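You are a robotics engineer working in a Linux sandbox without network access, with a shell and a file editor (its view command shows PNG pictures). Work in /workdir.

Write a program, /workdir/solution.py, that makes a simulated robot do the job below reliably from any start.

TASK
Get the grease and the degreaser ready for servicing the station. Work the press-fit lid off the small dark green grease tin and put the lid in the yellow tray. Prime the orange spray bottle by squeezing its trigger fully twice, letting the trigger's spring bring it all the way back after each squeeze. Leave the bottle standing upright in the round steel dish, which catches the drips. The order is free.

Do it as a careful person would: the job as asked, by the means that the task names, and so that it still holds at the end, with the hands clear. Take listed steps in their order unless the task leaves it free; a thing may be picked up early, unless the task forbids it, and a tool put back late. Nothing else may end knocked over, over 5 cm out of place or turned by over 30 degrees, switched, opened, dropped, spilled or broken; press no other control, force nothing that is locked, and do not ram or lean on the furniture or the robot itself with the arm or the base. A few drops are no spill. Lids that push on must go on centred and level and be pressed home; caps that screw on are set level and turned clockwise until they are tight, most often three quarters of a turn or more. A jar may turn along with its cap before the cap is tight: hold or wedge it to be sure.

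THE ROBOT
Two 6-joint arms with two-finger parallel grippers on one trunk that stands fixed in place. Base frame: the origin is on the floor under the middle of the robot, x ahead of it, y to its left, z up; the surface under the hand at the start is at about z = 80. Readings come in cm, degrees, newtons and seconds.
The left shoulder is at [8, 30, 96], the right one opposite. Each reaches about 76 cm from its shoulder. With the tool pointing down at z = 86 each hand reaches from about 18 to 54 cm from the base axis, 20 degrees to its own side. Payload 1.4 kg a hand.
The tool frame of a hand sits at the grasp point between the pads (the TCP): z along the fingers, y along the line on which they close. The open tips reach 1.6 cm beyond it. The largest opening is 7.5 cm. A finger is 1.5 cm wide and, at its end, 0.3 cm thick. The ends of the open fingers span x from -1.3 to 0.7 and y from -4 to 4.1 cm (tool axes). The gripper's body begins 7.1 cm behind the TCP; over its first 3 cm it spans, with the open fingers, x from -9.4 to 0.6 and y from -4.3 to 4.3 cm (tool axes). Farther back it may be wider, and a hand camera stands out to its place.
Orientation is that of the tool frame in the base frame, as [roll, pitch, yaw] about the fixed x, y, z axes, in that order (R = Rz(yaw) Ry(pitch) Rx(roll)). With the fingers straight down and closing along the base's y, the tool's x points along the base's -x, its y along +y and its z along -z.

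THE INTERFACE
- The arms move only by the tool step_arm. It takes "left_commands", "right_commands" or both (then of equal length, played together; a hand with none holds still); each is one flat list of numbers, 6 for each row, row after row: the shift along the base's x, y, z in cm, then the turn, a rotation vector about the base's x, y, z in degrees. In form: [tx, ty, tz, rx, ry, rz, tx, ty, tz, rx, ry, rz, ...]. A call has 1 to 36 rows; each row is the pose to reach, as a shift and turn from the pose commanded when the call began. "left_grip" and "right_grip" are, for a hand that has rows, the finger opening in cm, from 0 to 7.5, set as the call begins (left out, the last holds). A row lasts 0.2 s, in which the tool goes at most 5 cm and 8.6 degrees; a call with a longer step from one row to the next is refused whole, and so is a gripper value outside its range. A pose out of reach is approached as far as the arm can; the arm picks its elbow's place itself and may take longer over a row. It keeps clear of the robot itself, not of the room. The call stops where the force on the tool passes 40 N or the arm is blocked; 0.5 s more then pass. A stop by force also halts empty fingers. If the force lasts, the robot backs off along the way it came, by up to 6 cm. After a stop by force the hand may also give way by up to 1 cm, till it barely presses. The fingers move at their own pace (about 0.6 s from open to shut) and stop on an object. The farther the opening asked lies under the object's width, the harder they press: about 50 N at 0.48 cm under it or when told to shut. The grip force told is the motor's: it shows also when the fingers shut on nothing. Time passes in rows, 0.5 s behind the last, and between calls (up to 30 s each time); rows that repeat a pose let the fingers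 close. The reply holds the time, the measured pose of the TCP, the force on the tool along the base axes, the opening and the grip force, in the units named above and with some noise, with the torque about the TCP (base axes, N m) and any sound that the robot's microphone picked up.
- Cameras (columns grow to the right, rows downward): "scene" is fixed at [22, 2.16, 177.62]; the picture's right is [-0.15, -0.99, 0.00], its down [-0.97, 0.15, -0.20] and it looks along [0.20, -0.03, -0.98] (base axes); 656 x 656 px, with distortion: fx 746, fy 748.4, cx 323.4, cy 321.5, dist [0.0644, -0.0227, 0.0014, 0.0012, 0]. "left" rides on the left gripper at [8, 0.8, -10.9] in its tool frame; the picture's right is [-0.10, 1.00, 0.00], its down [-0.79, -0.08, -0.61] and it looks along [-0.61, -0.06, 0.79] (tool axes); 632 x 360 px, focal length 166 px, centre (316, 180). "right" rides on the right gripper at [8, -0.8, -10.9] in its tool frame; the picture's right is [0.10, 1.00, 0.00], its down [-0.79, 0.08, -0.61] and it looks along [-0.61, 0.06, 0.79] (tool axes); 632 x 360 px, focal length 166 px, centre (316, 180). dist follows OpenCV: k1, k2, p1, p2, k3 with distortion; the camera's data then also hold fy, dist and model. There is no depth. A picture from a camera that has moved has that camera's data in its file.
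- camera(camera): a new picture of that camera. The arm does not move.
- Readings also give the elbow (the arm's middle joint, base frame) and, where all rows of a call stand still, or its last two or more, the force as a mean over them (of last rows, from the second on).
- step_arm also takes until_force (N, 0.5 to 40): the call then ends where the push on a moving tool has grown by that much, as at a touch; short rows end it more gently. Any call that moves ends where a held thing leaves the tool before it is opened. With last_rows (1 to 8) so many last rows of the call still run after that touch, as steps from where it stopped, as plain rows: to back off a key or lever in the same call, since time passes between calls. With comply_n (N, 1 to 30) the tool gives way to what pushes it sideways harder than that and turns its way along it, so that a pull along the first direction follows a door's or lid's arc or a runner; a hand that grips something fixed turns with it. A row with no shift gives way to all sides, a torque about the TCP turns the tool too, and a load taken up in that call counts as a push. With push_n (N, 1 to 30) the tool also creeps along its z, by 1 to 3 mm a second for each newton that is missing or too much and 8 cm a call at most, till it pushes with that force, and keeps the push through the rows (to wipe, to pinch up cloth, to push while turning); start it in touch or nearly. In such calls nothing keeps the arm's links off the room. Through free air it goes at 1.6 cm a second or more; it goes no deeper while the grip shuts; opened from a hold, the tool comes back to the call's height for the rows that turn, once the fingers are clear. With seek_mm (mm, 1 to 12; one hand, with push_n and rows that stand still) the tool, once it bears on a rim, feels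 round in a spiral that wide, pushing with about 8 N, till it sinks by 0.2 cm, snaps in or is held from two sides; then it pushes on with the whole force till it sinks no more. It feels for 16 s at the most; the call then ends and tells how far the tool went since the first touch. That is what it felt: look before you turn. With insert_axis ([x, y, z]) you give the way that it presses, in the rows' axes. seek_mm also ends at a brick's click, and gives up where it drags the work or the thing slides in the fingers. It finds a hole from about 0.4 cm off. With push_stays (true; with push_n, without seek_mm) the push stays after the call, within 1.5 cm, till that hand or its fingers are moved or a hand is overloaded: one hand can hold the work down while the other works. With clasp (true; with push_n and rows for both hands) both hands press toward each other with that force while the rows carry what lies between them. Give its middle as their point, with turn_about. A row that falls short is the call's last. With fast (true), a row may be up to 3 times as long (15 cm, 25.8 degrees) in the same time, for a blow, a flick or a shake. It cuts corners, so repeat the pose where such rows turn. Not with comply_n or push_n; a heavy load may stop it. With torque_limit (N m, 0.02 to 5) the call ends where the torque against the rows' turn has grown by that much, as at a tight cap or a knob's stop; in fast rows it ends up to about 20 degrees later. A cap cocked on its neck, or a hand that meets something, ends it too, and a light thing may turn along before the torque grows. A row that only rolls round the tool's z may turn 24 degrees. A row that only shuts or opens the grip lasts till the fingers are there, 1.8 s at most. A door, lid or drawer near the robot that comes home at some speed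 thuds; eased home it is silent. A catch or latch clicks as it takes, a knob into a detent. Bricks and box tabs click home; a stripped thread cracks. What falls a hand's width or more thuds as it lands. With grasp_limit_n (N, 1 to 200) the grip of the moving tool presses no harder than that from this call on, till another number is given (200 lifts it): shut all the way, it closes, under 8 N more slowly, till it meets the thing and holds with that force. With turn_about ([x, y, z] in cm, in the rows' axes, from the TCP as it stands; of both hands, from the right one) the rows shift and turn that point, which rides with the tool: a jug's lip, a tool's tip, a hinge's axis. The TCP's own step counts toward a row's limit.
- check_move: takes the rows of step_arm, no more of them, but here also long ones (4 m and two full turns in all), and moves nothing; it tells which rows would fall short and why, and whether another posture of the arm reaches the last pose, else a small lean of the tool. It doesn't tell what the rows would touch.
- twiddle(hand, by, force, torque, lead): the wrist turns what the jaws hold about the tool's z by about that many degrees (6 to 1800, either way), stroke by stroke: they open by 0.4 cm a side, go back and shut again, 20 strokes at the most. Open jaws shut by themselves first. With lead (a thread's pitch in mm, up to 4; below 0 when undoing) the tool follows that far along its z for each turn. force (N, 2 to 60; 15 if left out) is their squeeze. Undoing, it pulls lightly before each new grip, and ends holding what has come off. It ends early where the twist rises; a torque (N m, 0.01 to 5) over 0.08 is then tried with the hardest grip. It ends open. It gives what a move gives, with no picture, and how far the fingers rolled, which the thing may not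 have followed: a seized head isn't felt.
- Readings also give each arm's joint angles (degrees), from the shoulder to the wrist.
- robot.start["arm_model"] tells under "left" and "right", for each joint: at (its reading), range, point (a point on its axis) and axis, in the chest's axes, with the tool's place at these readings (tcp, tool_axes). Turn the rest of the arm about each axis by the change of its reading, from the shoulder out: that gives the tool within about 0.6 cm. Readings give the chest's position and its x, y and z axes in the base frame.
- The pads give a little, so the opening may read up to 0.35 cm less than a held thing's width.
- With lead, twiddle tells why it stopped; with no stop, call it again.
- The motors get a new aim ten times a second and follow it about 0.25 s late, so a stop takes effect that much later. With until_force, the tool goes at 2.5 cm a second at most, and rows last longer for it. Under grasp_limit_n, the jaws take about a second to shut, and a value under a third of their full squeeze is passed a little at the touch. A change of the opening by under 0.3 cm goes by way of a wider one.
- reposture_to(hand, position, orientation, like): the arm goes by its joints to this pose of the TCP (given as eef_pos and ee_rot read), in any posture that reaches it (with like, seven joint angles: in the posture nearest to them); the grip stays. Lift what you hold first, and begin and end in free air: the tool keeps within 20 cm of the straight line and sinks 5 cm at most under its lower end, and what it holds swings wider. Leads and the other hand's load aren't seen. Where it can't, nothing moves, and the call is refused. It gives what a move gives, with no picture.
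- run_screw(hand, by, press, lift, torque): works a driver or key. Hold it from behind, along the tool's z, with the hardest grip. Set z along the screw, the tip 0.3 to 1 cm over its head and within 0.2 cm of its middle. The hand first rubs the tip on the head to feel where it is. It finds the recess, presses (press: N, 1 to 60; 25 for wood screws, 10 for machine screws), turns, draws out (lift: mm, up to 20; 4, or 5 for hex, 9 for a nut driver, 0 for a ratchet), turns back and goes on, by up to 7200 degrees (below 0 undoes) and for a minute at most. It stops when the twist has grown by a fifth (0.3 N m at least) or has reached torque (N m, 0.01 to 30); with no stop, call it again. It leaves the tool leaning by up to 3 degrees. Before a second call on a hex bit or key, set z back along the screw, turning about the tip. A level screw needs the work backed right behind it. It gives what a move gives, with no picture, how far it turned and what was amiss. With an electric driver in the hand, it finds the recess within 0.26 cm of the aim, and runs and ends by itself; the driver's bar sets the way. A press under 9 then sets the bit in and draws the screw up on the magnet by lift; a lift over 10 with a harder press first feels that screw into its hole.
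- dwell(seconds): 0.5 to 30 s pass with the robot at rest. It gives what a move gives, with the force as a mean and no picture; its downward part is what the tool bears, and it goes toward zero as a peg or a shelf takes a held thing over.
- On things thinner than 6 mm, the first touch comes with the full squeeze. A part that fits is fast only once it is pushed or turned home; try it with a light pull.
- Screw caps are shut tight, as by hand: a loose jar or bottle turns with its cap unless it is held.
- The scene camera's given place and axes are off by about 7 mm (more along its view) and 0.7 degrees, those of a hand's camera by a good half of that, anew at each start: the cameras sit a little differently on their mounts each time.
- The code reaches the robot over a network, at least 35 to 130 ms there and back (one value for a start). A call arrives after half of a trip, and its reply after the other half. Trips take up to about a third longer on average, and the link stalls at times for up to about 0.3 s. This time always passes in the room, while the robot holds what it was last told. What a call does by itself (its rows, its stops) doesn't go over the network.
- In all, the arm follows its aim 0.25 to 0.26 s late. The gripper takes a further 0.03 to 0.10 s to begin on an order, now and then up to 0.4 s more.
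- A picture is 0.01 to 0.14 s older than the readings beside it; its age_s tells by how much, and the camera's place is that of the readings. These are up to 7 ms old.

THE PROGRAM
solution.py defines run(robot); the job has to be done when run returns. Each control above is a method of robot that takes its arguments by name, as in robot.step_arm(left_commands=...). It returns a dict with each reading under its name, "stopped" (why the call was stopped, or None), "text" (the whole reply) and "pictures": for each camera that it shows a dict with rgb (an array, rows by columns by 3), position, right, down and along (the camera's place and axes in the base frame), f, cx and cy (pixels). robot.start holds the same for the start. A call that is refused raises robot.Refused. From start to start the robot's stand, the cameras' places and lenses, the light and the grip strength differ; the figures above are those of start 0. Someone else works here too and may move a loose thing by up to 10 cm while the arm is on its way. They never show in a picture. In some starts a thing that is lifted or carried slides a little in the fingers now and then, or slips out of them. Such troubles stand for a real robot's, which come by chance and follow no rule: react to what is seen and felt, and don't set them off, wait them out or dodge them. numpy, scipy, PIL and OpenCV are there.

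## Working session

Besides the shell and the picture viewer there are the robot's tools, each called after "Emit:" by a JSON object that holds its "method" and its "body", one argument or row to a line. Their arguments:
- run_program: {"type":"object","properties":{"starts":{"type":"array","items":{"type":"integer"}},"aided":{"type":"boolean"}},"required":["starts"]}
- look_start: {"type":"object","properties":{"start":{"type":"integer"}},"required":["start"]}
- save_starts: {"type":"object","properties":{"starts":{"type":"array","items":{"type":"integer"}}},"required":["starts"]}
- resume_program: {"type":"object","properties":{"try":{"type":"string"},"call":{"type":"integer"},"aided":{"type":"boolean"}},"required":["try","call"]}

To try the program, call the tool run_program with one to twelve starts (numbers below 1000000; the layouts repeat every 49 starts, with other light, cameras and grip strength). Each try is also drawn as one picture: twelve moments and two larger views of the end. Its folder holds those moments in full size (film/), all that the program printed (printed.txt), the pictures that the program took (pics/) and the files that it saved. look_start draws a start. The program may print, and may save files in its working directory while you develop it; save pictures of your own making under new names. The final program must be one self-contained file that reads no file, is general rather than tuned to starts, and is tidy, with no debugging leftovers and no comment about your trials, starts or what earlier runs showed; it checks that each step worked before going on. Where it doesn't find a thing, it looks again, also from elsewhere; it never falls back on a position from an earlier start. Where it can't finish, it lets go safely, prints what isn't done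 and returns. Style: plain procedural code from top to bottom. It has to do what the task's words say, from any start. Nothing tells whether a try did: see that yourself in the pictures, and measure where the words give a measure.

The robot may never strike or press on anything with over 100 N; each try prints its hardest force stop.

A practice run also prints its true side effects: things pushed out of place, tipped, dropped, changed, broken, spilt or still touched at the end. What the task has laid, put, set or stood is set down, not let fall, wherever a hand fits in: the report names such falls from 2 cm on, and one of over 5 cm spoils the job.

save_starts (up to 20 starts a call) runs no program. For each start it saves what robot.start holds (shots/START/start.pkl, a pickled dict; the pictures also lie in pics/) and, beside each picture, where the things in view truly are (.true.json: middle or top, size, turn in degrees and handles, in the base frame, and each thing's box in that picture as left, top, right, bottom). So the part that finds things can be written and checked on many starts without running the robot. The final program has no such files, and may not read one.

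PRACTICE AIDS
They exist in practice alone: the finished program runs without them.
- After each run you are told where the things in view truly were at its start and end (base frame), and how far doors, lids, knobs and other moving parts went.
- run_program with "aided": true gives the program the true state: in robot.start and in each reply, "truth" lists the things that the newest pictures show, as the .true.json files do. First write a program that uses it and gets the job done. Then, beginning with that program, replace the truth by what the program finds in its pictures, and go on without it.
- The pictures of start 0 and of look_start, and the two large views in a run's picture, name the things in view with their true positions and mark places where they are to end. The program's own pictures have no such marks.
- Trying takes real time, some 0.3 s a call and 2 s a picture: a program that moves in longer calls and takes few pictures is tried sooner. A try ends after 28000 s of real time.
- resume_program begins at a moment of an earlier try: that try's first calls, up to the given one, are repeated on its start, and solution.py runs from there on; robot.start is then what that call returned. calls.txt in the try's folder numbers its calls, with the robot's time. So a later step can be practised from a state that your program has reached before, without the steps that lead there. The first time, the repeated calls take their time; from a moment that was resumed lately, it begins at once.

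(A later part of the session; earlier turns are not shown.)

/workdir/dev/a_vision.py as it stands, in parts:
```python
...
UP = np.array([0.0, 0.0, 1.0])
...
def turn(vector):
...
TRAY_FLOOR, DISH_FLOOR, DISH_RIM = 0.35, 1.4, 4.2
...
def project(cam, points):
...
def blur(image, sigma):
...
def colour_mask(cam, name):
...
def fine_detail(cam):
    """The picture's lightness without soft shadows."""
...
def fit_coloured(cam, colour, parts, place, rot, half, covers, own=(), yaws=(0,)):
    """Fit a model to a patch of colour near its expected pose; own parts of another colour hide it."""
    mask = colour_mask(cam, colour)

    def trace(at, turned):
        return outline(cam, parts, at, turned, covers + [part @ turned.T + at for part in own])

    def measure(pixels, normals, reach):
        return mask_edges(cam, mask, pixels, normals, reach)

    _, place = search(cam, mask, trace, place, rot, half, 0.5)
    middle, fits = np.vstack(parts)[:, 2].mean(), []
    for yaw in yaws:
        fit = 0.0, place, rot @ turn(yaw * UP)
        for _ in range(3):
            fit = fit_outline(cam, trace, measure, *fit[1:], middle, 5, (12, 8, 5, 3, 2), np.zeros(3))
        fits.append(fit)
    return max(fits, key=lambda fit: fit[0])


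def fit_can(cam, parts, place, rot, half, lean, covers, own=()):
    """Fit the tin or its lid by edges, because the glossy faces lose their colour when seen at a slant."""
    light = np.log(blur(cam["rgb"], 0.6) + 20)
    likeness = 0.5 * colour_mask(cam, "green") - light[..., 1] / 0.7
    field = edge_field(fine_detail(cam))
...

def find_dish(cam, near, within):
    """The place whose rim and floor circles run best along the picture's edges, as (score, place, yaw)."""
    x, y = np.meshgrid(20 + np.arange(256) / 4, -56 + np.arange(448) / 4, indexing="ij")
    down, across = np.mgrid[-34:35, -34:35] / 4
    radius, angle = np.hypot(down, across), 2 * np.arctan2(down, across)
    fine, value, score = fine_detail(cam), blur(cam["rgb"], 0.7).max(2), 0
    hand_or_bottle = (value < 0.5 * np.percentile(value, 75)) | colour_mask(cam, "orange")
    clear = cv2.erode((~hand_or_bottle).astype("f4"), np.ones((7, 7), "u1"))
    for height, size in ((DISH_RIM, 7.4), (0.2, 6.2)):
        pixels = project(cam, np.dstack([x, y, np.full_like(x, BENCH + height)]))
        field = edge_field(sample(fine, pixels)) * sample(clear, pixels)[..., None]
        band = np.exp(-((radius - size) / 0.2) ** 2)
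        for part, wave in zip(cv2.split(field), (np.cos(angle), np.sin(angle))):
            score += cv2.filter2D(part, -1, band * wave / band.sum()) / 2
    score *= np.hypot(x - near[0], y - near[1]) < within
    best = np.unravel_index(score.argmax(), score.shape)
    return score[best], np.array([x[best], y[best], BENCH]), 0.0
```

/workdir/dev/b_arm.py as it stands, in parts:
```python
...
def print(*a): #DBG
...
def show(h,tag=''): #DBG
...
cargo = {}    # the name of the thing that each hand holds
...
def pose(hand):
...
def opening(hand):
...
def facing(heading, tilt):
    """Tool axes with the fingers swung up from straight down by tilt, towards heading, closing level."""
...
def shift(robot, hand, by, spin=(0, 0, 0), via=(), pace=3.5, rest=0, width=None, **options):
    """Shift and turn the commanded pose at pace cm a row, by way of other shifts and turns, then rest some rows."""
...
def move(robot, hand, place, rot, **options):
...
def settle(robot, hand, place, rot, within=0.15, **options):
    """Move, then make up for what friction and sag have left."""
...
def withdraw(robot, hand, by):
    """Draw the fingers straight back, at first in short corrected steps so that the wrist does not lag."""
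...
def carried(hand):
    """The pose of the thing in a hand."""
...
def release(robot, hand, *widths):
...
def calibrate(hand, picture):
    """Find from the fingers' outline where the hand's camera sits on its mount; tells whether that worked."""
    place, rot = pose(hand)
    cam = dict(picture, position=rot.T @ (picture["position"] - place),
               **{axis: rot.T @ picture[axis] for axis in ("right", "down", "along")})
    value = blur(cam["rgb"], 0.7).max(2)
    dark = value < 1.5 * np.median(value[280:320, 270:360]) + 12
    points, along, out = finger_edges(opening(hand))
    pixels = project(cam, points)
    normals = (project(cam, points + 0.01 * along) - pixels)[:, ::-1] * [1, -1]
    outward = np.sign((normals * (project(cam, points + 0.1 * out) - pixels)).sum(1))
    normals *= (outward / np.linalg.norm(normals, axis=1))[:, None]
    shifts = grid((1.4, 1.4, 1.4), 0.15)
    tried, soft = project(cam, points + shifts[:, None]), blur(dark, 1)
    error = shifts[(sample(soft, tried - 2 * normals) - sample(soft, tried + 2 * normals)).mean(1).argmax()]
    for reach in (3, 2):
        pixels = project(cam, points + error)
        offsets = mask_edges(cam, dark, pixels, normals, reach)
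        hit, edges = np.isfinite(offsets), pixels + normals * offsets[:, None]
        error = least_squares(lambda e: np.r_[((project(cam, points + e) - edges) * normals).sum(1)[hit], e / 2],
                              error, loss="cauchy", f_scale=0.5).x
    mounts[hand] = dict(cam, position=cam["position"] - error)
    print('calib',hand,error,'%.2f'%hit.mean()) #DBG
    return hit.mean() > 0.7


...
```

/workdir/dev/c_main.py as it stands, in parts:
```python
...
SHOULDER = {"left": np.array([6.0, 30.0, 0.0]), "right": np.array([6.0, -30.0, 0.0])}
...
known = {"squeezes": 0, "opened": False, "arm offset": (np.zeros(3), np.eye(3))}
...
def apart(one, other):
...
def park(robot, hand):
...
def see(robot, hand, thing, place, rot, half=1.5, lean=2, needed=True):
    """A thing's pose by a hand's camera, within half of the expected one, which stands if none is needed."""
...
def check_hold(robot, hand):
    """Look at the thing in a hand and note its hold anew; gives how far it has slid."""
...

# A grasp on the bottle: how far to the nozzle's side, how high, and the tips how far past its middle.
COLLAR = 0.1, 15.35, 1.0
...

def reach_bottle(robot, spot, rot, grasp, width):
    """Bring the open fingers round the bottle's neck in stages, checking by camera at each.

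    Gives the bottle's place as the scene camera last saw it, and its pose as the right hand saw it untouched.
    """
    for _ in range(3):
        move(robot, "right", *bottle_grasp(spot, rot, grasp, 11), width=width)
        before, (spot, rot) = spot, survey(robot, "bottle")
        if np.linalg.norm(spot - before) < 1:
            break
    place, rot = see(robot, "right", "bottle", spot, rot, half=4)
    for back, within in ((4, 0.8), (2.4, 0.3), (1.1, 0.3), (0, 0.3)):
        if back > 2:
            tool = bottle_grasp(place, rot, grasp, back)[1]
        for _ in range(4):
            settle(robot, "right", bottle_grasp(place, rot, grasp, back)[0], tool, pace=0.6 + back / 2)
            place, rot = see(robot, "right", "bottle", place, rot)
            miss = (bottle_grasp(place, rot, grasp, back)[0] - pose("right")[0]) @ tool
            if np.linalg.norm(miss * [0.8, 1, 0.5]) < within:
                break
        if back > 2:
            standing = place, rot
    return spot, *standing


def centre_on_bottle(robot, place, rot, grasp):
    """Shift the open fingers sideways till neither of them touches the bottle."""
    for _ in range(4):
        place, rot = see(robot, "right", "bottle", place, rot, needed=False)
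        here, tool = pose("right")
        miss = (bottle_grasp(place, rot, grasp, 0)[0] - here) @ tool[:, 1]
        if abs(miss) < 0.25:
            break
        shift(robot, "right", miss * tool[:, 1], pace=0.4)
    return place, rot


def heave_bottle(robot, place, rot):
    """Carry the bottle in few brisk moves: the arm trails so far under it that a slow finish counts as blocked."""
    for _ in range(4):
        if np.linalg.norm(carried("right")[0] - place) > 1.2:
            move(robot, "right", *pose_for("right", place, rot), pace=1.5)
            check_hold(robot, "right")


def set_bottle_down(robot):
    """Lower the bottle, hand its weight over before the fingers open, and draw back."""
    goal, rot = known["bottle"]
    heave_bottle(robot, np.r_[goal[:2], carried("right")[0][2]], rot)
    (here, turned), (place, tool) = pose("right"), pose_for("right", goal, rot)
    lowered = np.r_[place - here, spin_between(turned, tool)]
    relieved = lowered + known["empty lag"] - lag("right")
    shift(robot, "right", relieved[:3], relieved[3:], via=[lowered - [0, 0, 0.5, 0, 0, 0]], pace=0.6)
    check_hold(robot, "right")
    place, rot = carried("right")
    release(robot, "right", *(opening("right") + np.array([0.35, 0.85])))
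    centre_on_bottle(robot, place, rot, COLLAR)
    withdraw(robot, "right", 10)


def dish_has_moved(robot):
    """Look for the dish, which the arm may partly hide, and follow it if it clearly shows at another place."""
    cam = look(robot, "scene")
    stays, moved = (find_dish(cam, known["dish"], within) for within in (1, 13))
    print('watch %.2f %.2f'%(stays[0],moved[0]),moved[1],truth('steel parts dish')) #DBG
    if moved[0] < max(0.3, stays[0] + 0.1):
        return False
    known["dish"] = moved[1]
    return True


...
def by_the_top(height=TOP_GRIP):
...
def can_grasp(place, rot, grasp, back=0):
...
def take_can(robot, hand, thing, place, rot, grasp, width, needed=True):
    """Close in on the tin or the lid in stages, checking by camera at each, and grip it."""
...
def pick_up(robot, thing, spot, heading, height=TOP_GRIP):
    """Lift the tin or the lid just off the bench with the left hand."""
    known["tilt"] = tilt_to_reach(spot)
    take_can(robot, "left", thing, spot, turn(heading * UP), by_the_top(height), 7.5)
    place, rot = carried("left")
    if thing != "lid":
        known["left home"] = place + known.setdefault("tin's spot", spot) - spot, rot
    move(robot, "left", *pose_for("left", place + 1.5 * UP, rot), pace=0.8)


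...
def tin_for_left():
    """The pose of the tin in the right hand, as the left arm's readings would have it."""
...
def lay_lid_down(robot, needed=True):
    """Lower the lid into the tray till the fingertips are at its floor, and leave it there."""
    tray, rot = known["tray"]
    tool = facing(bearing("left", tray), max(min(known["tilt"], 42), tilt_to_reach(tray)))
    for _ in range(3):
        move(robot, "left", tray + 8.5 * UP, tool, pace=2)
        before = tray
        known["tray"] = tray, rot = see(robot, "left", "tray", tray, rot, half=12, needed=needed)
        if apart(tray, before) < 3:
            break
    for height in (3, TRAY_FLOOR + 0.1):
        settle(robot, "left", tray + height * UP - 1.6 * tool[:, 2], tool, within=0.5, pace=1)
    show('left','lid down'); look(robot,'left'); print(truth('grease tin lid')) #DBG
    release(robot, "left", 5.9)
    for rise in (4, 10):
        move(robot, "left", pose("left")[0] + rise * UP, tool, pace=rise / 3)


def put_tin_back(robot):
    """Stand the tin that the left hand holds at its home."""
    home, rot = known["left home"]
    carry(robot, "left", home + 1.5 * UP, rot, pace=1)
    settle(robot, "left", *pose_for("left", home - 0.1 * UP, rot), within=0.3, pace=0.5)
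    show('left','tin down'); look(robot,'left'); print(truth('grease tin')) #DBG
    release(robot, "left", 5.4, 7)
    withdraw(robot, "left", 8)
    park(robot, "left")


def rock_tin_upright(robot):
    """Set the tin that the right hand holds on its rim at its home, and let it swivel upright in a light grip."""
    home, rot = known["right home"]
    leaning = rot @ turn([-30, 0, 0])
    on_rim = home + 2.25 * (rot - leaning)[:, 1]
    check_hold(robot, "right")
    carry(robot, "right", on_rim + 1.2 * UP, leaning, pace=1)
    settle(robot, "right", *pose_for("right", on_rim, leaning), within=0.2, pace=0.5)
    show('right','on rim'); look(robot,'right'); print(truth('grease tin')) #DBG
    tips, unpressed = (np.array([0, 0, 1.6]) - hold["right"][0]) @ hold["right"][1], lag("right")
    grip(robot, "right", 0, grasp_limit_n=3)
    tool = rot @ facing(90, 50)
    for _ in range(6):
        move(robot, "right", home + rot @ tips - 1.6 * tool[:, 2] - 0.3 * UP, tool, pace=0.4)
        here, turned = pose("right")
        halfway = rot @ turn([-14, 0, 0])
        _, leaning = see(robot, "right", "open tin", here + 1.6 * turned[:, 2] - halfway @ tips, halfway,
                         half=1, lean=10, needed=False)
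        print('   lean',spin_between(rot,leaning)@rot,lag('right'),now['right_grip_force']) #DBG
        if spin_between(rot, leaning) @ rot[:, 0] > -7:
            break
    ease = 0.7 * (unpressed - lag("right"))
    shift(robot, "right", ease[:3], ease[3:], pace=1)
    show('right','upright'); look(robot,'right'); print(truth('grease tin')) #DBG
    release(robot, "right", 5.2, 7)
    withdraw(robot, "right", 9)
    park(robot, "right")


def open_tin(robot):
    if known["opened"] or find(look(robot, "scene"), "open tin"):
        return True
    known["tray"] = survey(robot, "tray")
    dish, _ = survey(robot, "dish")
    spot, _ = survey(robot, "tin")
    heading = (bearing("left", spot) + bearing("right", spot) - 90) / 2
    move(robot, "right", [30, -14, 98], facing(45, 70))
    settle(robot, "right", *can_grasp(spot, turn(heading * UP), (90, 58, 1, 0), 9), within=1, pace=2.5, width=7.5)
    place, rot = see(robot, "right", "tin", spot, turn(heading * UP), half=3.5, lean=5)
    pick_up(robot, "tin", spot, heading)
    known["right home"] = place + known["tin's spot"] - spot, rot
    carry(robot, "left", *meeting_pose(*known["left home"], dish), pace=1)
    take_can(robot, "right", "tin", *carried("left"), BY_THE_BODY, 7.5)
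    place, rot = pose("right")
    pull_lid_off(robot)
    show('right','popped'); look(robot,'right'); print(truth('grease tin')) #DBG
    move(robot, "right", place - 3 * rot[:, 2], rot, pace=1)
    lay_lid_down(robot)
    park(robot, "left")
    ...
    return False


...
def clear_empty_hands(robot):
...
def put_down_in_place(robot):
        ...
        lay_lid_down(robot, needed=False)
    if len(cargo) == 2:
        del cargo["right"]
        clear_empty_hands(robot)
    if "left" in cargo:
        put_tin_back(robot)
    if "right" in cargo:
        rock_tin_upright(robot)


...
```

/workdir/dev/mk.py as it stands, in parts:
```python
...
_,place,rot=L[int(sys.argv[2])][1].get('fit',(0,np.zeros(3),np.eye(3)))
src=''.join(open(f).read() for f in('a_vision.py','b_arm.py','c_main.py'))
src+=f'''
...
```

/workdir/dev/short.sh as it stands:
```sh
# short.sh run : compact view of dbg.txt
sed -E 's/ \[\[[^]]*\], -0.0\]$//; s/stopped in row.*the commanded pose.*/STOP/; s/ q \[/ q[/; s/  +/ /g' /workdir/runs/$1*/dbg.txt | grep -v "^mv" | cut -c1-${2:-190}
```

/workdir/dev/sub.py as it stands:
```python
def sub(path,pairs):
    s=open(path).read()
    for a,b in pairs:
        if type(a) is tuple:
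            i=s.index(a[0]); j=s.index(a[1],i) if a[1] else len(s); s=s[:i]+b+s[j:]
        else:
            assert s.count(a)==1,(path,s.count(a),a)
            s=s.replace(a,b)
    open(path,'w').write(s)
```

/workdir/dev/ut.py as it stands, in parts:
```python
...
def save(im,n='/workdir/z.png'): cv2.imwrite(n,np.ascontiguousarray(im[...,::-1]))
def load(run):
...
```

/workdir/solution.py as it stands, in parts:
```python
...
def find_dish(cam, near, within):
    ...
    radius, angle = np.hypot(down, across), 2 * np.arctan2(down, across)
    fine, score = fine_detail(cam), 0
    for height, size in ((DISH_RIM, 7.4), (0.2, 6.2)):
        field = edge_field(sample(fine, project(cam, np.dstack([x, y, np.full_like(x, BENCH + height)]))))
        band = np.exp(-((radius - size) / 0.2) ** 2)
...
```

```bash
cd /workdir/dev; cat ut.py; ls /workdir/shots | head -50 | tr '\n' ' '; ls /workdir/shots/31 /workdir/shots/31/pics; python3 - <<'E'
import json,glob
for k in range(40):
    f=glob.glob(f'/workdir/shots/{k}/pics/*scene*.true.json')
    d=json.load(open(f[0]))
    d=d if isinstance(d,list) else d.get('things',d)
    print(k,[(x['name'][:12],x.get('centre',x.get('top'))[:2],x.get('yaw')) for x in d if any(n in x['name'] for n in('dish','tray')) or x['name'] in('grease tin','degreaser bottle')])
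E
```

```text
import numpy as np,cv2,pickle
from scipy.spatial.transform import Rotation as Rot
np.set_printoptions(precision=2,suppress=True,linewidth=200)
def proj(c,P):
    P=np.asarray(P,float)-c['position']
    z=P@c['along']; x=P@c['right']/z; y=P@c['down']/z
    if 'dist' in c:
        k1,k2,p1,p2,k3=c['dist']; r2=x*x+y*y; g=1+k1*r2+k2*r2*r2+k3*r2**3
        x,y=x*g+2*p1*x*y+p2*(r2+2*x*x),y*g+p1*(r2+2*y*y)+2*p2*x*y
    return np.stack([x*c['f']+c['cx'],y*c.get('fy',c['f'])+c['cy']],-1)
def pose(r,h): return np.array(r[h+'_eef_pos'],float),Rot.from_euler('xyz',r[h+'_ee_rot'],degrees=True).as_matrix()
def rect(c,O,U,V,ur,vr,s=30,grid=1):
    us=np.arange(*ur,1/s); vs=np.arange(*vr,1/s)[::-1]
    A,B=np.meshgrid(us,vs)
    uv=proj(c,np.array(O)+A[...,None]*np.array(U)+B[...,None]*np.array(V)).astype('f4')
    im=cv2.remap(c['rgb'],uv[...,0],uv[...,1],cv2.INTER_CUBIC)
    o=im.copy()
    for u in range(int(np.ceil(ur[0])),int(ur[1])+1,grid):
        x=int((u-ur[0])*s); cv2.line(o,(x,0),(x,im.shape[0]),(0,255,255),1); cv2.putText(im,str(u),(x+2,12),0,.4,(255,0,0),1)
    for v in range(int(np.ceil(vr[0])),int(vr[1])+1,grid):
        y=int((vr[1]-v)*s); cv2.line(o,(0,y),(im.shape[1],y),(0,255,255),1); cv2.putText(im,str(v),(2,y-2),0,.4,(255,0,0),1)
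    return cv2.addWeighted(im,.8,o,.2,0)
def save(im,n='/workdir/z.png'): cv2.imwrite(n,np.ascontiguousarray(im[...,::-1]))
def load(run):
    import glob
    return pickle.load(open(glob.glob(f'/workdir/runs/{run}*/log.pkl')[0],'rb'))
def pics(L):
    last=None
    for t,r in L:
        if 'time_s' in r: last=r
        for n,c in r.get('pictures',{}).items(): yield t,n,c,last,r
0 1 10 11 12 13 14 15 16 17 18 19 2 20 21 22 23 24 25 26 27 28 29 3 30 31 32 33 34 35 36 37 38 39 4 5 6 7 8 9 /workdir/shots/31:
pics
start.pkl

/workdir/shots/31/pics:
000_left.json
000_left.png
000_left.true.json
000_right.json
000_right.png
000_right.true.json
000_scene.json
000_scene.png
000_scene.true.json
0 [('grease tin', [48.2, 9.0], -90.0), ('degreaser bo', [45.2, -4.2], -90.0), ('parts dish', [48.0, -21.0], -90.0), ('reject tray', [46.0, 23.0], -90.0), ('steel parts ', [48.0, -21.0], -90.0)]
1 [('grease tin', [53.2, 4.0], -90.0), ('degreaser bo', [50.2, -9.2], -90.0), ('parts dish', [53.0, -26.0], -90.0), ('steel parts ', [53.0, -26.0], -90.0), ('reject tray', [51.0, 18.0], -90.0)]
2 [('grease tin', [48.2, 4.0], -90.0), ('degreaser bo', [45.2, -9.2], -90.0), ('parts dish', [48.0, -26.0], -90.0), ('steel parts ', [48.0, -26.0], -90.0), ('reject tray', [46.0, 18.0], -90.0)]
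3 [('grease tin', [58.2, 9.0], -90.0), ('degreaser bo', [55.2, -4.2], -90.0), ('parts dish', [58.0, -21.0], -90.0), ('reject tray', [56.0, 23.0], -90.0), ('steel parts ', [58.0, -21.0], -90.0)]
4 [('grease tin', [53.2, 14.0], -90.0), ('degreaser bo', [50.2, 0.8], -90.0), ('parts dish', [53.0, -16.0], -90.0), ('reject tray', [51.0, 28.0], -90.0), ('steel parts ', [53.0, -16.0], -90.0), ('tray of spar', [76.5, 31.2], -90.0), ('tray of empt', [76.5, 48.0], -90.0)]
5 [('grease tin', [53.2, 9.0], -90.0), ('degreaser bo', [50.2, -4.2], -90.0), ('parts dish', [53.0, -21.0], -90.0), ('reject tray', [51.0, 23.0], -90.0), ('steel parts ', [53.0, -21.0], -90.0)]
6 [('grease tin', [48.2, 9.0], -90.0), ('degreaser bo', [45.2, -4.2], -90.0), ('parts dish', [48.0, -21.0], -90.0), ('reject tray', [46.0, 23.0], -90.0), ('steel parts ', [48.0, -21.0], -90.0)]
7 [('grease tin', [53.2, 4.0], -90.0), ('degreaser bo', [50.2, -9.2], -90.0), ('parts dish', [53.0, -26.0], -90.0), ('steel parts ', [53.0, -26.0], -90.0), ('reject tray', [51.0, 18.0], -90.0)]
8 [('grease tin', [48.2, 4.0], -90.0), ('degreaser bo', [45.2, -9.2], -90.0), ('parts dish', [48.0, -26.0], -90.0), ('steel parts ', [48.0, -26.0], -90.0), ('reject tray', [46.0, 18.0], -90.0)]
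9 [('grease tin', [58.2, 9.0], -90.0), ('degreaser bo', [55.2, -4.2], -90.0), ('parts dish', [58.0, -21.0], -90.0), ('reject tray', [56.0, 23.0], -90.0), ('steel parts ', [58.0, -21.0], -90.0)]
10 [('grease tin', [53.2, 14.0], -90.0), ('degreaser bo', [50.2, 0.8], -90.0), ('parts dish', [53.0, -16.0], -90.0), ('reject tray', [51.0, 28.0], -90.0), ('steel parts ', [53.0, -16.0], -90.0)]
11 [('grease tin', [53.2, 9.0], -90.0), ('degreaser bo', [50.2, -4.2], -90.0), ('parts dish', [53.0, -21.0], -90.0), ('reject tray', [51.0, 23.0], -90.0), ('steel parts ', [53.0, -21.0], -90.0)]
12 [('grease tin', [48.2, 9.0], -90.0), ('degreaser bo', [45.2, -4.2], -90.0), ('parts dish', [48.0, -21.0], -90.0), ('reject tray', [46.0, 23.0], -90.0), ('steel parts ', [48.0, -21.0], -90.0), ('tray of spar', [71.5, 26.2], -90.0)]
13 [('grease tin', [53.2, 4.0], -90.0), ('degreaser bo', [50.2, -9.2], -90.0), ('parts dish', [53.0, -26.0], -90.0), ('steel parts ', [53.0, -26.0], -90.0), ('reject tray', [51.0, 18.0], -90.0)]
14 [('grease tin', [48.2, 4.0], -90.0), ('degreaser bo', [45.2, -9.2], -90.0), ('parts dish', [48.0, -26.0], -90.0), ('steel parts ', [48.0, -26.0], -90.0), ('reject tray', [46.0, 18.0], -90.0)]
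15 [('grease tin', [58.2, 9.0], -90.0), ('degreaser bo', [55.2, -4.2], -90.0), ('parts dish', [58.0, -21.0], -90.0), ('reject tray', [56.0, 23.0], -90.0), ('steel parts ', [58.0, -21.0], -90.0)]
16 [('grease tin', [53.2, 14.0], -90.0), ('degreaser bo', [50.2, 0.8], -90.0), ('parts dish', [53.0, -16.0], -90.0), ('reject tray', [51.0, 28.0], -90.0), ('steel parts ', [53.0, -16.0], -90.0)]
17 [('grease tin', [53.2, 9.0], -90.0), ('degreaser bo', [50.2, -4.2], -90.0), ('parts dish', [53.0, -21.0], -90.0), ('reject tray', [51.0, 23.0], -90.0), ('steel parts ', [53.0, -21.0], -90.0)]
18 [('grease tin', [48.2, 9.0], -90.0), ('degreaser bo', [45.2, -4.2], -90.0), ('parts dish', [48.0, -21.0], -90.0), ('reject tray', [46.0, 23.0], -90.0), ('steel parts ', [48.0, -21.0], -90.0)]
19 [('grease tin', [53.2, 4.0], -90.0), ('degreaser bo', [50.2, -9.2], -90.0), ('parts dish', [53.0, -26.0], -90.0), ('steel parts ', [53.0, -26.0], -90.0), ('reject tray', [51.0, 18.0], -90.0)]
20 [('grease tin', [48.2, 4.0], -90.0), ('degreaser bo', [45.2, -9.2], -90.0), ('parts dish', [48.0, -26.0], -90.0), ('steel parts ', [48.0, -26.0], -90.0), ('reject tray', [46.0, 18.0], -90.0)]
21 [('grease tin', [58.2, 9.0], -90.0), ('degreaser bo', [55.2, -4.2], -90.0), ('parts dish', [58.0, -21.0], -90.0), ('reject tray', [56.0, 23.0], -90.0), ('steel parts ', [58.0, -21.0], -90.0)]
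22 [('grease tin', [53.2, 14.0], -90.0), ('degreaser bo', [50.2, 0.8], -90.0), ('parts dish', [53.0, -16.0], -90.0), ('reject tray', [51.0, 28.0], -90.0), ('steel parts ', [53.0, -16.0], -90.0)]
23 [('grease tin', [53.2, 9.0], -90.0), ('degreaser bo', [50.2, -4.2], -90.0), ('parts dish', [53.0, -21.0], -90.0), ('reject tray', [51.0, 23.0], -90.0), ('steel parts ', [53.0, -21.0], -90.0)]
24 [('grease tin', [48.2, 9.0], -90.0), ('degreaser bo', [45.2, -4.2], -90.0), ('parts dish', [48.0, -21.0], -90.0), ('reject tray', [46.0, 23.0], -90.0), ('steel parts ', [48.0, -21.0], -90.0)]
25 [('grease tin', [53.2, 4.0], -90.0), ('degreaser bo', [50.2, -9.2], -90.0), ('parts dish', [53.0, -26.0], -90.0), ('steel parts ', [53.0, -26.0], -90.0), ('reject tray', [51.0, 18.0], -90.0)]
26 [('grease tin', [48.2, 4.0], -90.0), ('degreaser bo', [45.2, -9.2], -90.0), ('parts dish', [48.0, -26.0], -90.0), ('steel parts ', [48.0, -26.0], -90.0), ('reject tray', [46.0, 18.0], -90.0)]
27 [('grease tin', [58.2, 9.0], -90.0), ('degreaser bo', [55.2, -4.2], -90.0), ('parts dish', [58.0, -21.0], -90.0), ('reject tray', [56.0, 23.0], -90.0), ('steel parts ', [58.0, -21.0], -90.0)]
28 [('grease tin', [53.2, 14.0], -90.0), ('degreaser bo', [50.2, 0.8], -90.0), ('parts dish', [53.0, -16.0], -90.0), ('reject tray', [51.0, 28.0], -90.0), ('steel parts ', [53.0, -16.0], -90.0)]
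29 [('grease tin', [53.2, 9.0], -90.0), ('degreaser bo', [50.2, -4.2], -90.0), ('parts dish', [53.0, -21.0], -90.0), ('reject tray', [51.0, 23.0], -90.0), ('steel parts ', [53.0, -21.0], -90.0)]
30 [('grease tin', [48.2, 4.0], -90.0), ('degreaser bo', [45.2, -9.2], -90.0), ('parts dish', [48.0, -26.0], -90.0), ('steel parts ', [48.0, -26.0], -90.0), ('reject tray', [46.0, 18.0], -90.0)]
31 [('grease tin', [58.2, 9.0], -90.0), ('degreaser bo', [55.2, -4.2], -90.0), ('parts dish', [58.0, -21.0], -90.0), ('reject tray', [56.0, 23.0], -90.0), ('steel parts ', [58.0, -21.0], -90.0)]
32 [('grease tin', [53.2, 14.0], -90.0), ('degreaser bo', [50.2, 0.8], -90.0), ('parts dish', [53.0, -16.0], -90.0), ('reject tray', [51.0, 28.0], -90.0), ('steel parts ', [53.0, -16.0], -90.0), ('tray of spar', [76.5, 31.2], -90.0), ('tray of empt', [76.5, 48.0], -90.0)]
33 [('grease tin', [53.2, 9.0], -90.0), ('degreaser bo', [50.2, -4.2], -90.0), ('parts dish', [53.0, -21.0], -90.0), ('reject tray', [51.0, 23.0], -90.0), ('steel parts ', [53.0, -21.0], -90.0)]
34 [('grease tin', [58.2, 9.0], -90.0), ('degreaser bo', [55.2, -4.2], -90.0), ('parts dish', [58.0, -21.0], -90.0), ('reject tray', [56.0, 23.0], -90.0), ('steel parts ', [58.0, -21.0], -90.0)]
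35 [('grease tin', [53.2, 14.0], -90.0), ('degreaser bo', [50.2, 0.8], -90.0), ('parts dish', [53.0, -16.0], -90.0), ('reject tray', [51.0, 28.0], -90.0), ('steel parts ', [53.0, -16.0], -90.0)]
36 [('grease tin', [53.2, 9.0], -90.0), ('degreaser bo', [50.2, -4.2], -90.0), ('parts dish', [53.0, -21.0], -90.0), ('reject tray', [51.0, 23.0], -90.0), ('steel parts ', [53.0, -21.0], -90.0)]
37 [('grease tin', [58.2, 9.0], -90.0), ('degreaser bo', [55.2, -4.2], -90.0), ('parts dish', [58.0, -21.0], -90.0), ('reject tray', [56.0, 23.0], -90.0), ('steel parts ', [58.0, -21.0], -90.0)]
38 [('grease tin', [53.2, 14.0], -90.0), ('degreaser bo', [50.2, 0.8], -90.0), ('parts dish', [53.0, -16.0], -90.0), ('reject tray', [51.0, 28.0], -90.0), ('steel parts ', [53.0, -16.0], -90.0)]
39 [('grease tin', [53.2, 9.0], -90.0), ('degreaser bo', [50.2, -4.2], -90.0), ('parts dish', [53.0, -21.0], -90.0), ('reject tray', [51.0, 23.0], -90.0), ('steel parts ', [53.0, -21.0], -90.0)]
```

```bash
cd /workdir/dev; cat > t_w2.py <<'E'
from ut import *; import glob,re,json
src=open('a_vision.py').read(); exec(src)
ims=[]
for k in (2,13,14,4,11,8):
    s=pickle.load(open(f'/workdir/shots/{k}/start.pkl','rb')); cam=s['pictures']['scene']
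    value=blur(cam["rgb"],0.7).max(2)
    m=(value<0.5*np.percentile(value,75))|colour_mask(cam,'orange')
    t=[(48,-21),(53,-26),(48,-26),(58,-21),(53,-16),(53,-21)][k%6]
    c=project(cam,np.array([*t,82.])).astype(int)
    a=cam['rgb'].copy(); b=a.copy(); b[m]=[255,0,255]
    sl=np.s_[max(c[1]-85,0):max(c[1]-85,0)+170,min(c[0]-85,656-170):min(c[0]-85,656-170)+170]
    ims.append(np.vstack([a[sl],b[sl]]))
save(cv2.resize(np.hstack(ims),None,fx=1.4,fy=1.4))
E
python3 t_w2.py
```

```text
(no output)
```

View /workdir/z.png

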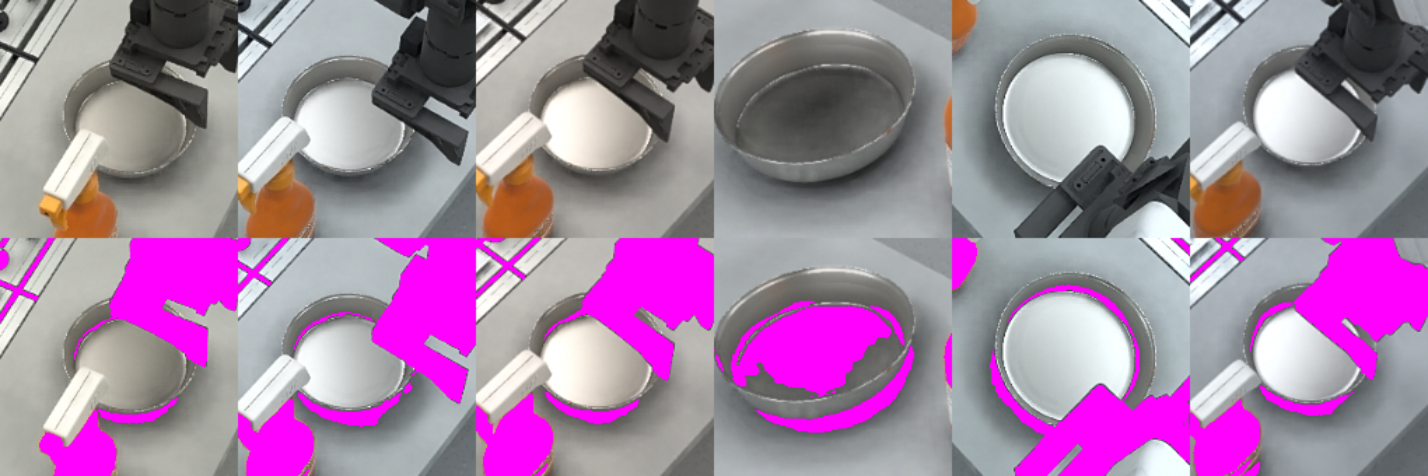

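```bash
cd /workdir/dev; for r in 037_start9 037_start11 037_start18 037_start21 037_start22 024_start15 024_start19 024_start20 024_start4; do echo == $r; sh short.sh $r 150 | grep -B1 -A1 -E "^grip l|lid down| l tray" | grep -E "see.* l (tin|tray)|lid down|^\[\[" | cut -c1-140 | awk '{print}' | tail -7; done
```

```text
== 037_start9
see#45 t 179.7 l tin [58.55 9.53 78.95] [ 5.83 -2.08] -37 | 0.81 d 0.2 tip [ 0.01 -0.25 3.96] w 7.51 [[58.2, 9.0, 82.5], -90.0, 0]
see#46 t 184.1 l tin [58.31 9.3 79.06] [ 5.65 -1.93] -37 | 0.86 d 0.3 tip [0.13 0.03 4.05] w 4.59 [[58.0, 8.8, 82.5], -90.0, 0]
[[54.1, 13.8, 85.2], -84.0, 29]
see#56 t 224.3 l tray [60.35 22.74 81.01] [2.64 0.88] -0 | 0.45 d 4.7 tip [-4.39 0.75 5.08] w 4.58 [[56.0, 23.0, 80.6], -90.0, 0]
see#58 t 229.1 l tray [56.29 23.19 78.18] [6.95 0.44] -1 | 0.73 d 1.9 tip [-0.52 0.07 9.28] w 4.58 [[56.0, 23.0, 80.6], -90.0, 0]
lid down l t 239.1 p [56.08, 23.2, 80.75] F [-3.3, 1.6, 9.2] w 4.58 52.3 q[8, 41, 92, 14, 90, 0] 
[[56.4, 22.9, 81.6], -61.0, 8]
== 037_start11
see#43 t 179.8 l tin [53.59 8.33 80.01] [-0.26 -0.89] -36 | 0.82 d 0.0 tip [-0. -0.11 4.02] w 7.48 [[53.2, 9.0, 82.5], -90.0, 0]
see#44 t 183.2 l tin [53.41 8.29 80.03] [-0.09 -1.06] -35 | 0.86 d 0.2 tip [-0.03 0.02 4.11] w 4.59 [[53.1, 9.0, 82.5], -90.0, 0]
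[[51.0, 10.1, 84.7], -83.0, 31]
see#58 t 241.5 l tray [51.96 23.07 79.52] [0.2 0.49] -1 | 0.67 d 0.6 tip [ 0.22 -0.19 7.68] w 4.58 [[51.0, 23.0, 80.6], -90.0, 0]
lid down l t 251.5 p [51.74, 22.99, 81.98] F [-6.3, 0.8, 10.6] w 4.58 54.1 q[9, 38, 92, 28, 90, 0] ['stops so far: 1']
[[51.9, 23.2, 81.5], -62.0, 2]
== 037_start18
see#44 t 196.8 l tin [48.35 8.55 79.99] [ 0.27 -1.08] -37 | 0.86 d 0.1 tip [0.02 0.14 4.03] w 7.5 [[48.2, 9.0, 82.5], -90.0, 0]
see#45 t 200.3 l tin [48.46 8.61 80.03] [-1.18 -1.25] -37 | 0.87 d 0.1 tip [0.19 0.07 4. ] w 4.58 [[48.3, 9.0, 82.5], -90.0, 0]
[[48.3, 10.2, 83.6], -84.0, 31]
see#57 t 254.0 l tray [46.71 22.88 79.5 ] [0.58 0.04] 0 | 0.75 d 1.0 tip [ 1.59 -0.4 8.07] w 4.6 [[46.0, 23.0, 80.6], -90.0, 0]
lid down l t 263.1 p [46.4, 22.94, 81.97] F [-2.5, -0.7, 9.9] w 4.6 53.3 q[10, 30, 105, 25, 90, 0] ['stops so far: 1']
[[46.5, 23.0, 81.4], -63.0, 2]
== 037_start21
see#46 t 199.5 l tin [58.42 8.78 80.03] [ 1.1 -0.85] -34 | 0.87 d 0.1 tip [ 0.09 -0.03 3.92] w 7.5 [[58.2, 9.0, 82.5], -90.0, 0]
see#47 t 202.8 l tin [58.36 8.7 80.06] [ 0.85 -0.84] -34 | 0.89 d 0.1 tip [0.16 0.03 3.8 ] w 4.59 [[58.2, 8.9, 82.5], -90.0, 0]
[[52.5, 11.9, 84.6], -86.0, 31]
see#60 t 256.6 l tray [56.89 23.16 79.46] [2.29 0.66] -4 | 0.69 d 2.1 tip [-0.72 1.37 6.92] w 4.58 [[56.0, 23.0, 80.6], -90.0, 0]
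lid down l t 265.7 p [56.48, 23.16, 81.89] F [-3.9, 0.7, 10.2] w 4.58 53.6 q[8, 42, 87, 20, 91, 2] 
[[56.9, 23.0, 81.7], -62.0, 3]
== 037_start22
see#43 t 172.2 l tin [53.51 14.01 79.53] [ 2.37 -1.48] -32 | 0.84 d 0.1 tip [ 0.07 -0.12 3.82] w 7.5 [[53.2, 14.0, 82.5], -90.0, 0]
see#44 t 175.6 l tin [53.45 13.96 79.59] [ 2.62 -1.83] -32 | 0.86 d 0.1 tip [0.18 0.02 3.68] w 4.62 [[53.1, 13.9, 82.5], -90.0, 0]
[[52.1, 15.1, 83.7], -84.0, 31]
see#57 t 231.7 l tray [51.63 28.42 79.07] [ 3.3 -0.43] -4 | 0.66 d 1.0 tip [ 0.19 -0.22 8.4 ] w 4.55 [[51.0, 28.0, 80.6], -90.0, 0]
lid down l t 241.6 p [51.5, 28.44, 81.65] F [-5.3, -0.8, 12.2] w 4.55 55.4 q[2, 38, 92, 29, 90, 0] 
[[51.5, 28.2, 81.9], -60.0, 4]
== 024_start15
[[53.0, 11.8, 84.0], -85.0, 28]
see#49 t 184.9 l tray [57.12 22.64 79.87] [1.09 1.83] -0 | 0.62 d 1.9 tip [-0.92 -1.23 6.24] w 4.59 [[56.0, 23.0, 80.6], -90.0, 0]
see#50 t 189.0 l tray [57.52 23.29 78.88] [1.89 6.87] 2 | 0.40 d 1.3 tip [-0.7 -1.21 4.78] w 4.59 [[56.0, 23.0, 80.6], -90.0, 0]
see#52 t 191.3 l tray [56.91 22.8 79.76] [0.92 1.42] 0 | 0.64 d 0.3 tip [ 1.04 -0.49 7.02] w 4.59 [[56.0, 23.0, 80.6], -90.0, 0]
see#53 t 194.8 l tray [56.87 22.99 79.52] [ 7.7 -0.73] 2 | 0.41 d 0.3 tip [-0.55 0. 3.95] w 4.59 [[56.0, 23.0, 80.6], -90.0, 0]
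lid down l t 198.4 p [56.32, 22.89, 82.31] F [-0.9, 0.4, 3.2] w 4.59 57.1 q[8, 40, 90, 17, 90, 0] 
[[56.8, 22.8, 81.8], -60.0, 2]
== 024_start19
[[50.9, 6.4, 83.3], -84.0, 28]
see#54 t 203.4 l tray [50.95 17.59 79.18] [ 8.28 -2.31] 2 | 0.55 d 1.5 tip [-0.97 1.48 7.89] w 4.57 [[51.0, 18.0, 80.6], -90.0, 0]
see#55 t 207.9 l tray [50.9 17.98 79.3 ] [ 9.63 -5.03] 3 | 0.43 d 0.4 tip [-0.6 -0.04 3.84] w 4.57 [[51.0, 18.0, 80.6], -90.0, 0]
see#57 t 209.8 l tray [50.78 17.92 79.16] [10.72 -4.52] 3 | 0.44 d 0.4 tip [-0.54 0.12 6.28] w 4.57 [[51.0, 18.0, 80.6], -90.0, 0]
see#58 t 213.8 l tray [51.61 17.97 78.98] [4.59 3.89] 1 | 0.48 d 0.8 tip [-1.12 -0.6 3.86] w 4.57 [[51.0, 18.0, 80.6], -90.0, 0]
lid down l t 218.3 p [51.31, 18.05, 81.64] F [-0.6, -0.2, 3.4] w 4.57 56.5 q[15, 38, 94, 23, 90, -1] 
[[51.6, 17.6, 81.1], -64.0, 5]
== 024_start20
see#40 t 140.1 l tin [48.32 3.28 80.2 ] [ 0.14 -0.94] -41 | 0.89 d 0.0 tip [0.02 0.03 3.91] w 7.53 [[48.2, 4.0, 82.5], -90.0, 0]
see#41 t 143.5 l tin [48.26 3.3 80.23] [ 0.67 -0.87] -41 | 0.88 d 0.1 tip [0.14 0.04 3.69] w 4.6 [[48.2, 4.0, 82.5], -90.0, 0]
[[48.1, 4.9, 84.6], -83.0, 34]
see#54 t 191.4 l tray [46.97 17.65 79.56] [-0.57 1.63] -1 | 0.65 d 1.7 tip [-0.85 0.42 8.19] w 4.59 [[46.0, 18.0, 80.6], -90.0, 0]
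see#55 t 195.9 l tray [46.74 17.61 79.71] [-0.69 0.88] -1 | 0.56 d 0.3 tip [ 0.23 -0.04 3.63] w 4.59 [[46.0, 18.0, 80.6], -90.0, 0]
lid down l t 197.9 p [46.36, 17.71, 82.19] F [-3.1, 1.2, 2.9] w 4.59 49.4 q[17, 32, 100, 28, 90, 1] 
[[46.5, 18.0, 81.7], -65.0, 2]
== 024_start4
[[51.8, 15.1, 83.9], -86.0, 26]
see#67 t 258.4 l tray [51.63 28.18 79.26] [2.3 0.81] -1 | 0.70 d 1.2 tip [-0.02 -1.31 8.03] w 4.58 [[51.0, 28.0, 80.6], -90.0, 0]
see#68 t 264.2 l tray [52.15 28.8 78.6 ] [ 0.36 11.96] -2 | 0.44 d 1.0 tip [-0.58 -1.58 4.46] w 4.58 [[51.0, 28.0, 80.6], -90.0, 0]
see#70 t 266.6 l tray [51.59 28.07 79.19] [2.56 0.36] -1 | 0.61 d 0.1 tip [0.37 0.01 6.84] w 4.58 [[51.0, 28.0, 80.6], -90.0, 0]
see#71 t 271.1 l tray [51.97 28.72 78.81] [-0.37 12.91] -3 | 0.44 d 0.8 tip [-0.43 -1.56 3.88] w 4.58 [[51.0, 28.0, 80.6], -90.0, 0]
lid down l t 273.2 p [51.17, 28.06, 81.92] F [-1.1, -0.3, 3.2] w 4.58 56.0 q[2, 38, 91, 31, 90, 0] 
[[51.5, 28.1, 81.6], -59.0, 3]
```

```bash
cd /workdir/dev; cp c_main.py c_main_037.py; cp a_vision.py a_vision_037.py; cat > e38.py <<'E'
from sub import sub
sub('a_vision.py',[
('def find_dish(cam, near, within):','def find_dish(cam, near, within, hidden=False):'),
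('''    fine, value, score = fine_detail(cam), blur(cam["rgb"], 0.7).max(2), 0
    hand_or_bottle = (value < 0.5 * np.percentile(value, 75)) | colour_mask(cam, "orange")
    clear = cv2.erode((~hand_or_bottle).astype("f4"), np.ones((7, 7), "u1"))
''','''    fine, score = fine_detail(cam), 0
    clear = cv2.erode(np.ones_like(fine) - hidden, np.ones((7, 7), "u1"))
'''),
])
sub('c_main.py',[
(('# A grasp on the bottle:','def reach_bottle'),'''# A grasp on the bottle: the tips how far to the nozzle's side, how high, and how far past its middle.
COLLAR = 0.1, 15.2, 1.0
TRIGGER = 1.65, 15.0, 0.85
DIP = 8  # the fingers point down by this much, which keeps the wrist off its stop
CARRY_HEIGHT = 7


def bottle_grasp(place, rot, grasp, back):
    along, height, depth = grasp
    way = rot[:, 1] * np.sign(rot[:, 1] @ (place - SHOULDER["right"]))
    tool = np.c_[-rot[:, 2], np.cross(rot[:, 2], way), way] @ turn([0, DIP, 0])
    return place + along * rot[:, 0] + height * rot[:, 2] + depth * way - (1.6 + back) * tool[:, 2], tool


'''),
(('def centre_on_bottle','def heave_bottle'),'''def centre_on_bottle(robot, place, rot, grasp):
    """Shift the open fingers across till neither of them touches the bottle's neck or the head above it."""
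    for _ in range(5):
        place, rot = see(robot, "right", "bottle", place, rot, needed=False)
        here, tool = pose("right")
        down, aside, _ = (bottle_grasp(place, rot, grasp, 0)[0] - here) @ tool
        if down < 0.5 and abs(aside) < 0.25:
            break
        shift(robot, "right", tool @ [max(down, 0), aside, 0], pace=0.4)
    return place, rot


'''),
('''    release(robot, "right", *(opening("right") + np.array([0.35, 0.85])))
    centre_on_bottle(robot, place, rot, COLLAR)
''','''    for width in (opening("right") + 0.35, 4.2):
        release(robot, "right", width)
        place, rot = centre_on_bottle(robot, place, rot, COLLAR)
'''),
('''    stays, moved = (find_dish(cam, known["dish"], within) for within in (1, 13))
''','''    value = blur(cam["rgb"], 0.7).max(2)
    hand_or_bottle = (value < 0.5 * np.percentile(value, 75)) | colour_mask(cam, "orange")
    stays, moved = find_dish(cam, known["dish"], 1), find_dish(cam, known["dish"], 13, hand_or_bottle)
'''),
('''    if moved[0] < max(0.3, stays[0] + 0.1):''','''    if moved[0] < max(0.28, stays[0] + 0.06):'''),
('''    place, rot = carried("left")
    if thing != "lid":''','''    place, rot = carried("left")
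    known["bench for left"] = place[2]
    if thing != "lid":'''),
(('''    for _ in range(3):
        move(robot, "left", tray + 8.5''','''    show('left','lid down')'''),'''    for _ in range(3):
        settle(robot, "left", tray + 10 * UP, tool, within=1.2, pace=2)
        before = tray
        known["tray"] = tray, rot = see(robot, "left", "tray", tray, rot, half=12, needed=needed)
        if apart(tray, before) < 3:
            break
    for height, within in ((3, 0.6), (TRAY_FLOOR + 0.4, 0.35)):
        tips = np.r_[tray[:2], known["bench for left"] + height]
        settle(robot, "left", tips - 1.6 * tool[:, 2], tool, within=within, pace=1)
'''),
(('def rock_tin_upright','def open_tin'),'''def hand_tin_back(robot):
    """Pass the tin to the left hand, which can get down to the bench with it held upright."""
    check_hold(robot, "right")
    take_can(robot, "left", cargo["right"], *tin_for_left(), by_the_top(), 6.5, needed=False)
    release(robot, "right", 5.2, 7.5)
    withdraw(robot, "right", 9)
    park(robot, "right")


'''),
('''    settle(robot, "right", *can_grasp(spot, turn(heading * UP), (90, 58, 1, 0), 9), within=1, pace=2.5, width=7.5)
    place, rot = see(robot, "right", "tin", spot, turn(heading * UP), half=3.5, lean=5)
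    pick_up(robot, "tin", spot, heading)
    known["right home"] = place + known["tin's spot"] - spot, rot
''','''    pick_up(robot, "tin", spot, heading)
'''),
('''    move(robot, "right", [30, -14, 98], facing(45, 70))
''','''    move(robot, "right", [30, -14, 98], facing(45, 70), width=7.5)
'''),
('''    park(robot, "left")
    rock_tin_upright(robot)
    return False''','''    settle(robot, "right", place, rot, within=1, pace=1)
    hand_tin_back(robot)
    put_tin_back(robot)
    return False'''),
('''    if len(cargo) == 2:
        del cargo["right"]
        clear_empty_hands(robot)
    if "left" in cargo:
        put_tin_back(robot)
    if "right" in cargo:
        rock_tin_upright(robot)
''','''    if len(cargo) == 2:
        del cargo["right"]
        clear_empty_hands(robot)
    if "right" in cargo:
        hand_tin_back(robot)
    if "left" in cargo:
        put_tin_back(robot)
'''),
])
E
python3 e38.py; cat a_vision.py b_arm.py c_main.py > ../solution.py; python3 - <<'E'
import sys; sys.path.insert(0,'/workdir')
import solution as s, numpy as np
p,t=s.bottle_grasp(np.array([50,-4,80.]),s.turn([0,0,90]),s.COLLAR,0); print(p,t,p+1.6*t[:,2])
E
sh short.sh 020_start13 150 | sed -n '/popped/,$p' | head -5; sh short.sh 020_start13 150 | grep -A22 "lid down"
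```

```text
[49.42 -3.9  95.42] [[-0.14  0.    0.99]
 [ 0.    1.   -0.  ]
 [-0.99  0.   -0.14]] [51.  -3.9 95.2]
lid down l t 240.1 p [51.24, 18.38, 81.09] F [-3.7, 1.3, 5.1] w 4.59 53.2 q[15, 34, 104, 10, 91, 1] 
[[51.5, 18.0, 81.8], -76.0, 5]
see#57 t 245.0 r open tin [50.49 4.17 87.36] [ 9.75 29.39] -36 | 0.85 d 0.1 tip [0.02 0.88 1.58] w 4.34 [[50.9, 5.5, 89.7], -105.0, 34]
see#58 t 248.6 l open tin [50.85 4. 86.56] [ 8.88 29.84] -36 | 0.95 d 0.6 tip [-3.82 0.26 10.95] w 6.48 [[50.9, 5.5, 89.7], -105.0, 34]
see#59 t 251.6 l open tin [50.89 3.9 86.54] [ 8.71 29.56] -36 | 0.96 d 0.1 tip [-2.39 0.05 7.89] w 6.48 [[50.9, 5.5, 89.7], -105.0, 34]
see#60 t 255.8 l open tin [51.1 4.15 86.65] [ 8.38 29.36] -36 | 0.93 d 0.3 tip [-1.13 -0.03 5.32] w 6.48 [[50.9, 5.6, 89.7], -105.0, 34]
see#61 t 258.2 l open tin [51.09 4.09 86.7 ] [ 8.68 29.37] -36 | 0.88 d 0.1 tip [0.02 0.05 4.07] w 6.48 [[50.9, 5.6, 89.7], -105.0, 34]
grip l t 261.4 p [51.52, 7.33, 91.05] F [-0.3, 1.3, 0.9] w 4.41 31.9 q[14, 34, 88, 20, 50, -2] 
see#62 t 261.4 l open tin [51.09 4.11 86.69] [ 8.94 29.23] -36 | 0.93 d 0.0 tip [0.23 0.14 4.05] w 4.41 [[50.9, 5.6, 89.7], -105.0, 34]
see#63 t 275.1 l open tin [53.28 4.97 81.79] [ 4.7 -3.3] -27 | 0.91 d 0.1 tip [0.28 0.09 4.01] w 4.41 [[53.1, 4.4, 85.0], -91.0, 1]
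tin down l t 278.5 p [53.31, 4.69, 84.69] F [-4.5, 3.8, 0.6] w 4.41 31.5 q[29, 48, 68, 36, 92, 0] 
[[53.2, 4.1, 82.5], -91.0, 0]
find#65 open tin 0.49 [ 58.63 -24.87 80. ] 0 1.00 [54.2 4.98 80. ] 0 0.31 [55.09 23.75 80. ] 0 [[53.2, 4.1, 82.5], -91.0, 0]
find#66 tray 0.99 [52.1 19.59 80. ] 0 [[51.1, 18.5, 80.6], -90.0, 0]
find#67 lid 0.99 [52.57 19.24 80. ] 0 [[51.5, 18.2, 80.8], -76.0, 0]
find#68 dish 0.58 [ 54. -25.25 80. ] 0.0 [[53.0, -26.0, 82.1], -90.0, 0]
find#69 bottle 0.50 [47.9 17.89 80. ] 141 0.87 [ 52.15 -23.54 81.4 ] 95 [[51.4, -23.6, 92.6], -82.0, 0]
find#70 open tin 0.42 [ 58.63 -24.94 80. ] 0 1.00 [54.2 4.98 80. ] 0 0.30 [55.1 23.59 80. ] 0 [[53.2, 4.1, 82.5], -91.0, 0]
find#71 tray 0.99 [52.1 19.6 80. ] 0 [[51.1, 18.5, 80.6], -90.0, 0]
find#72 lid 0.99 [52.57 19.23 80. ] 0 [[51.5, 18.2, 80.8], -76.0, 0]
The job is done.
```

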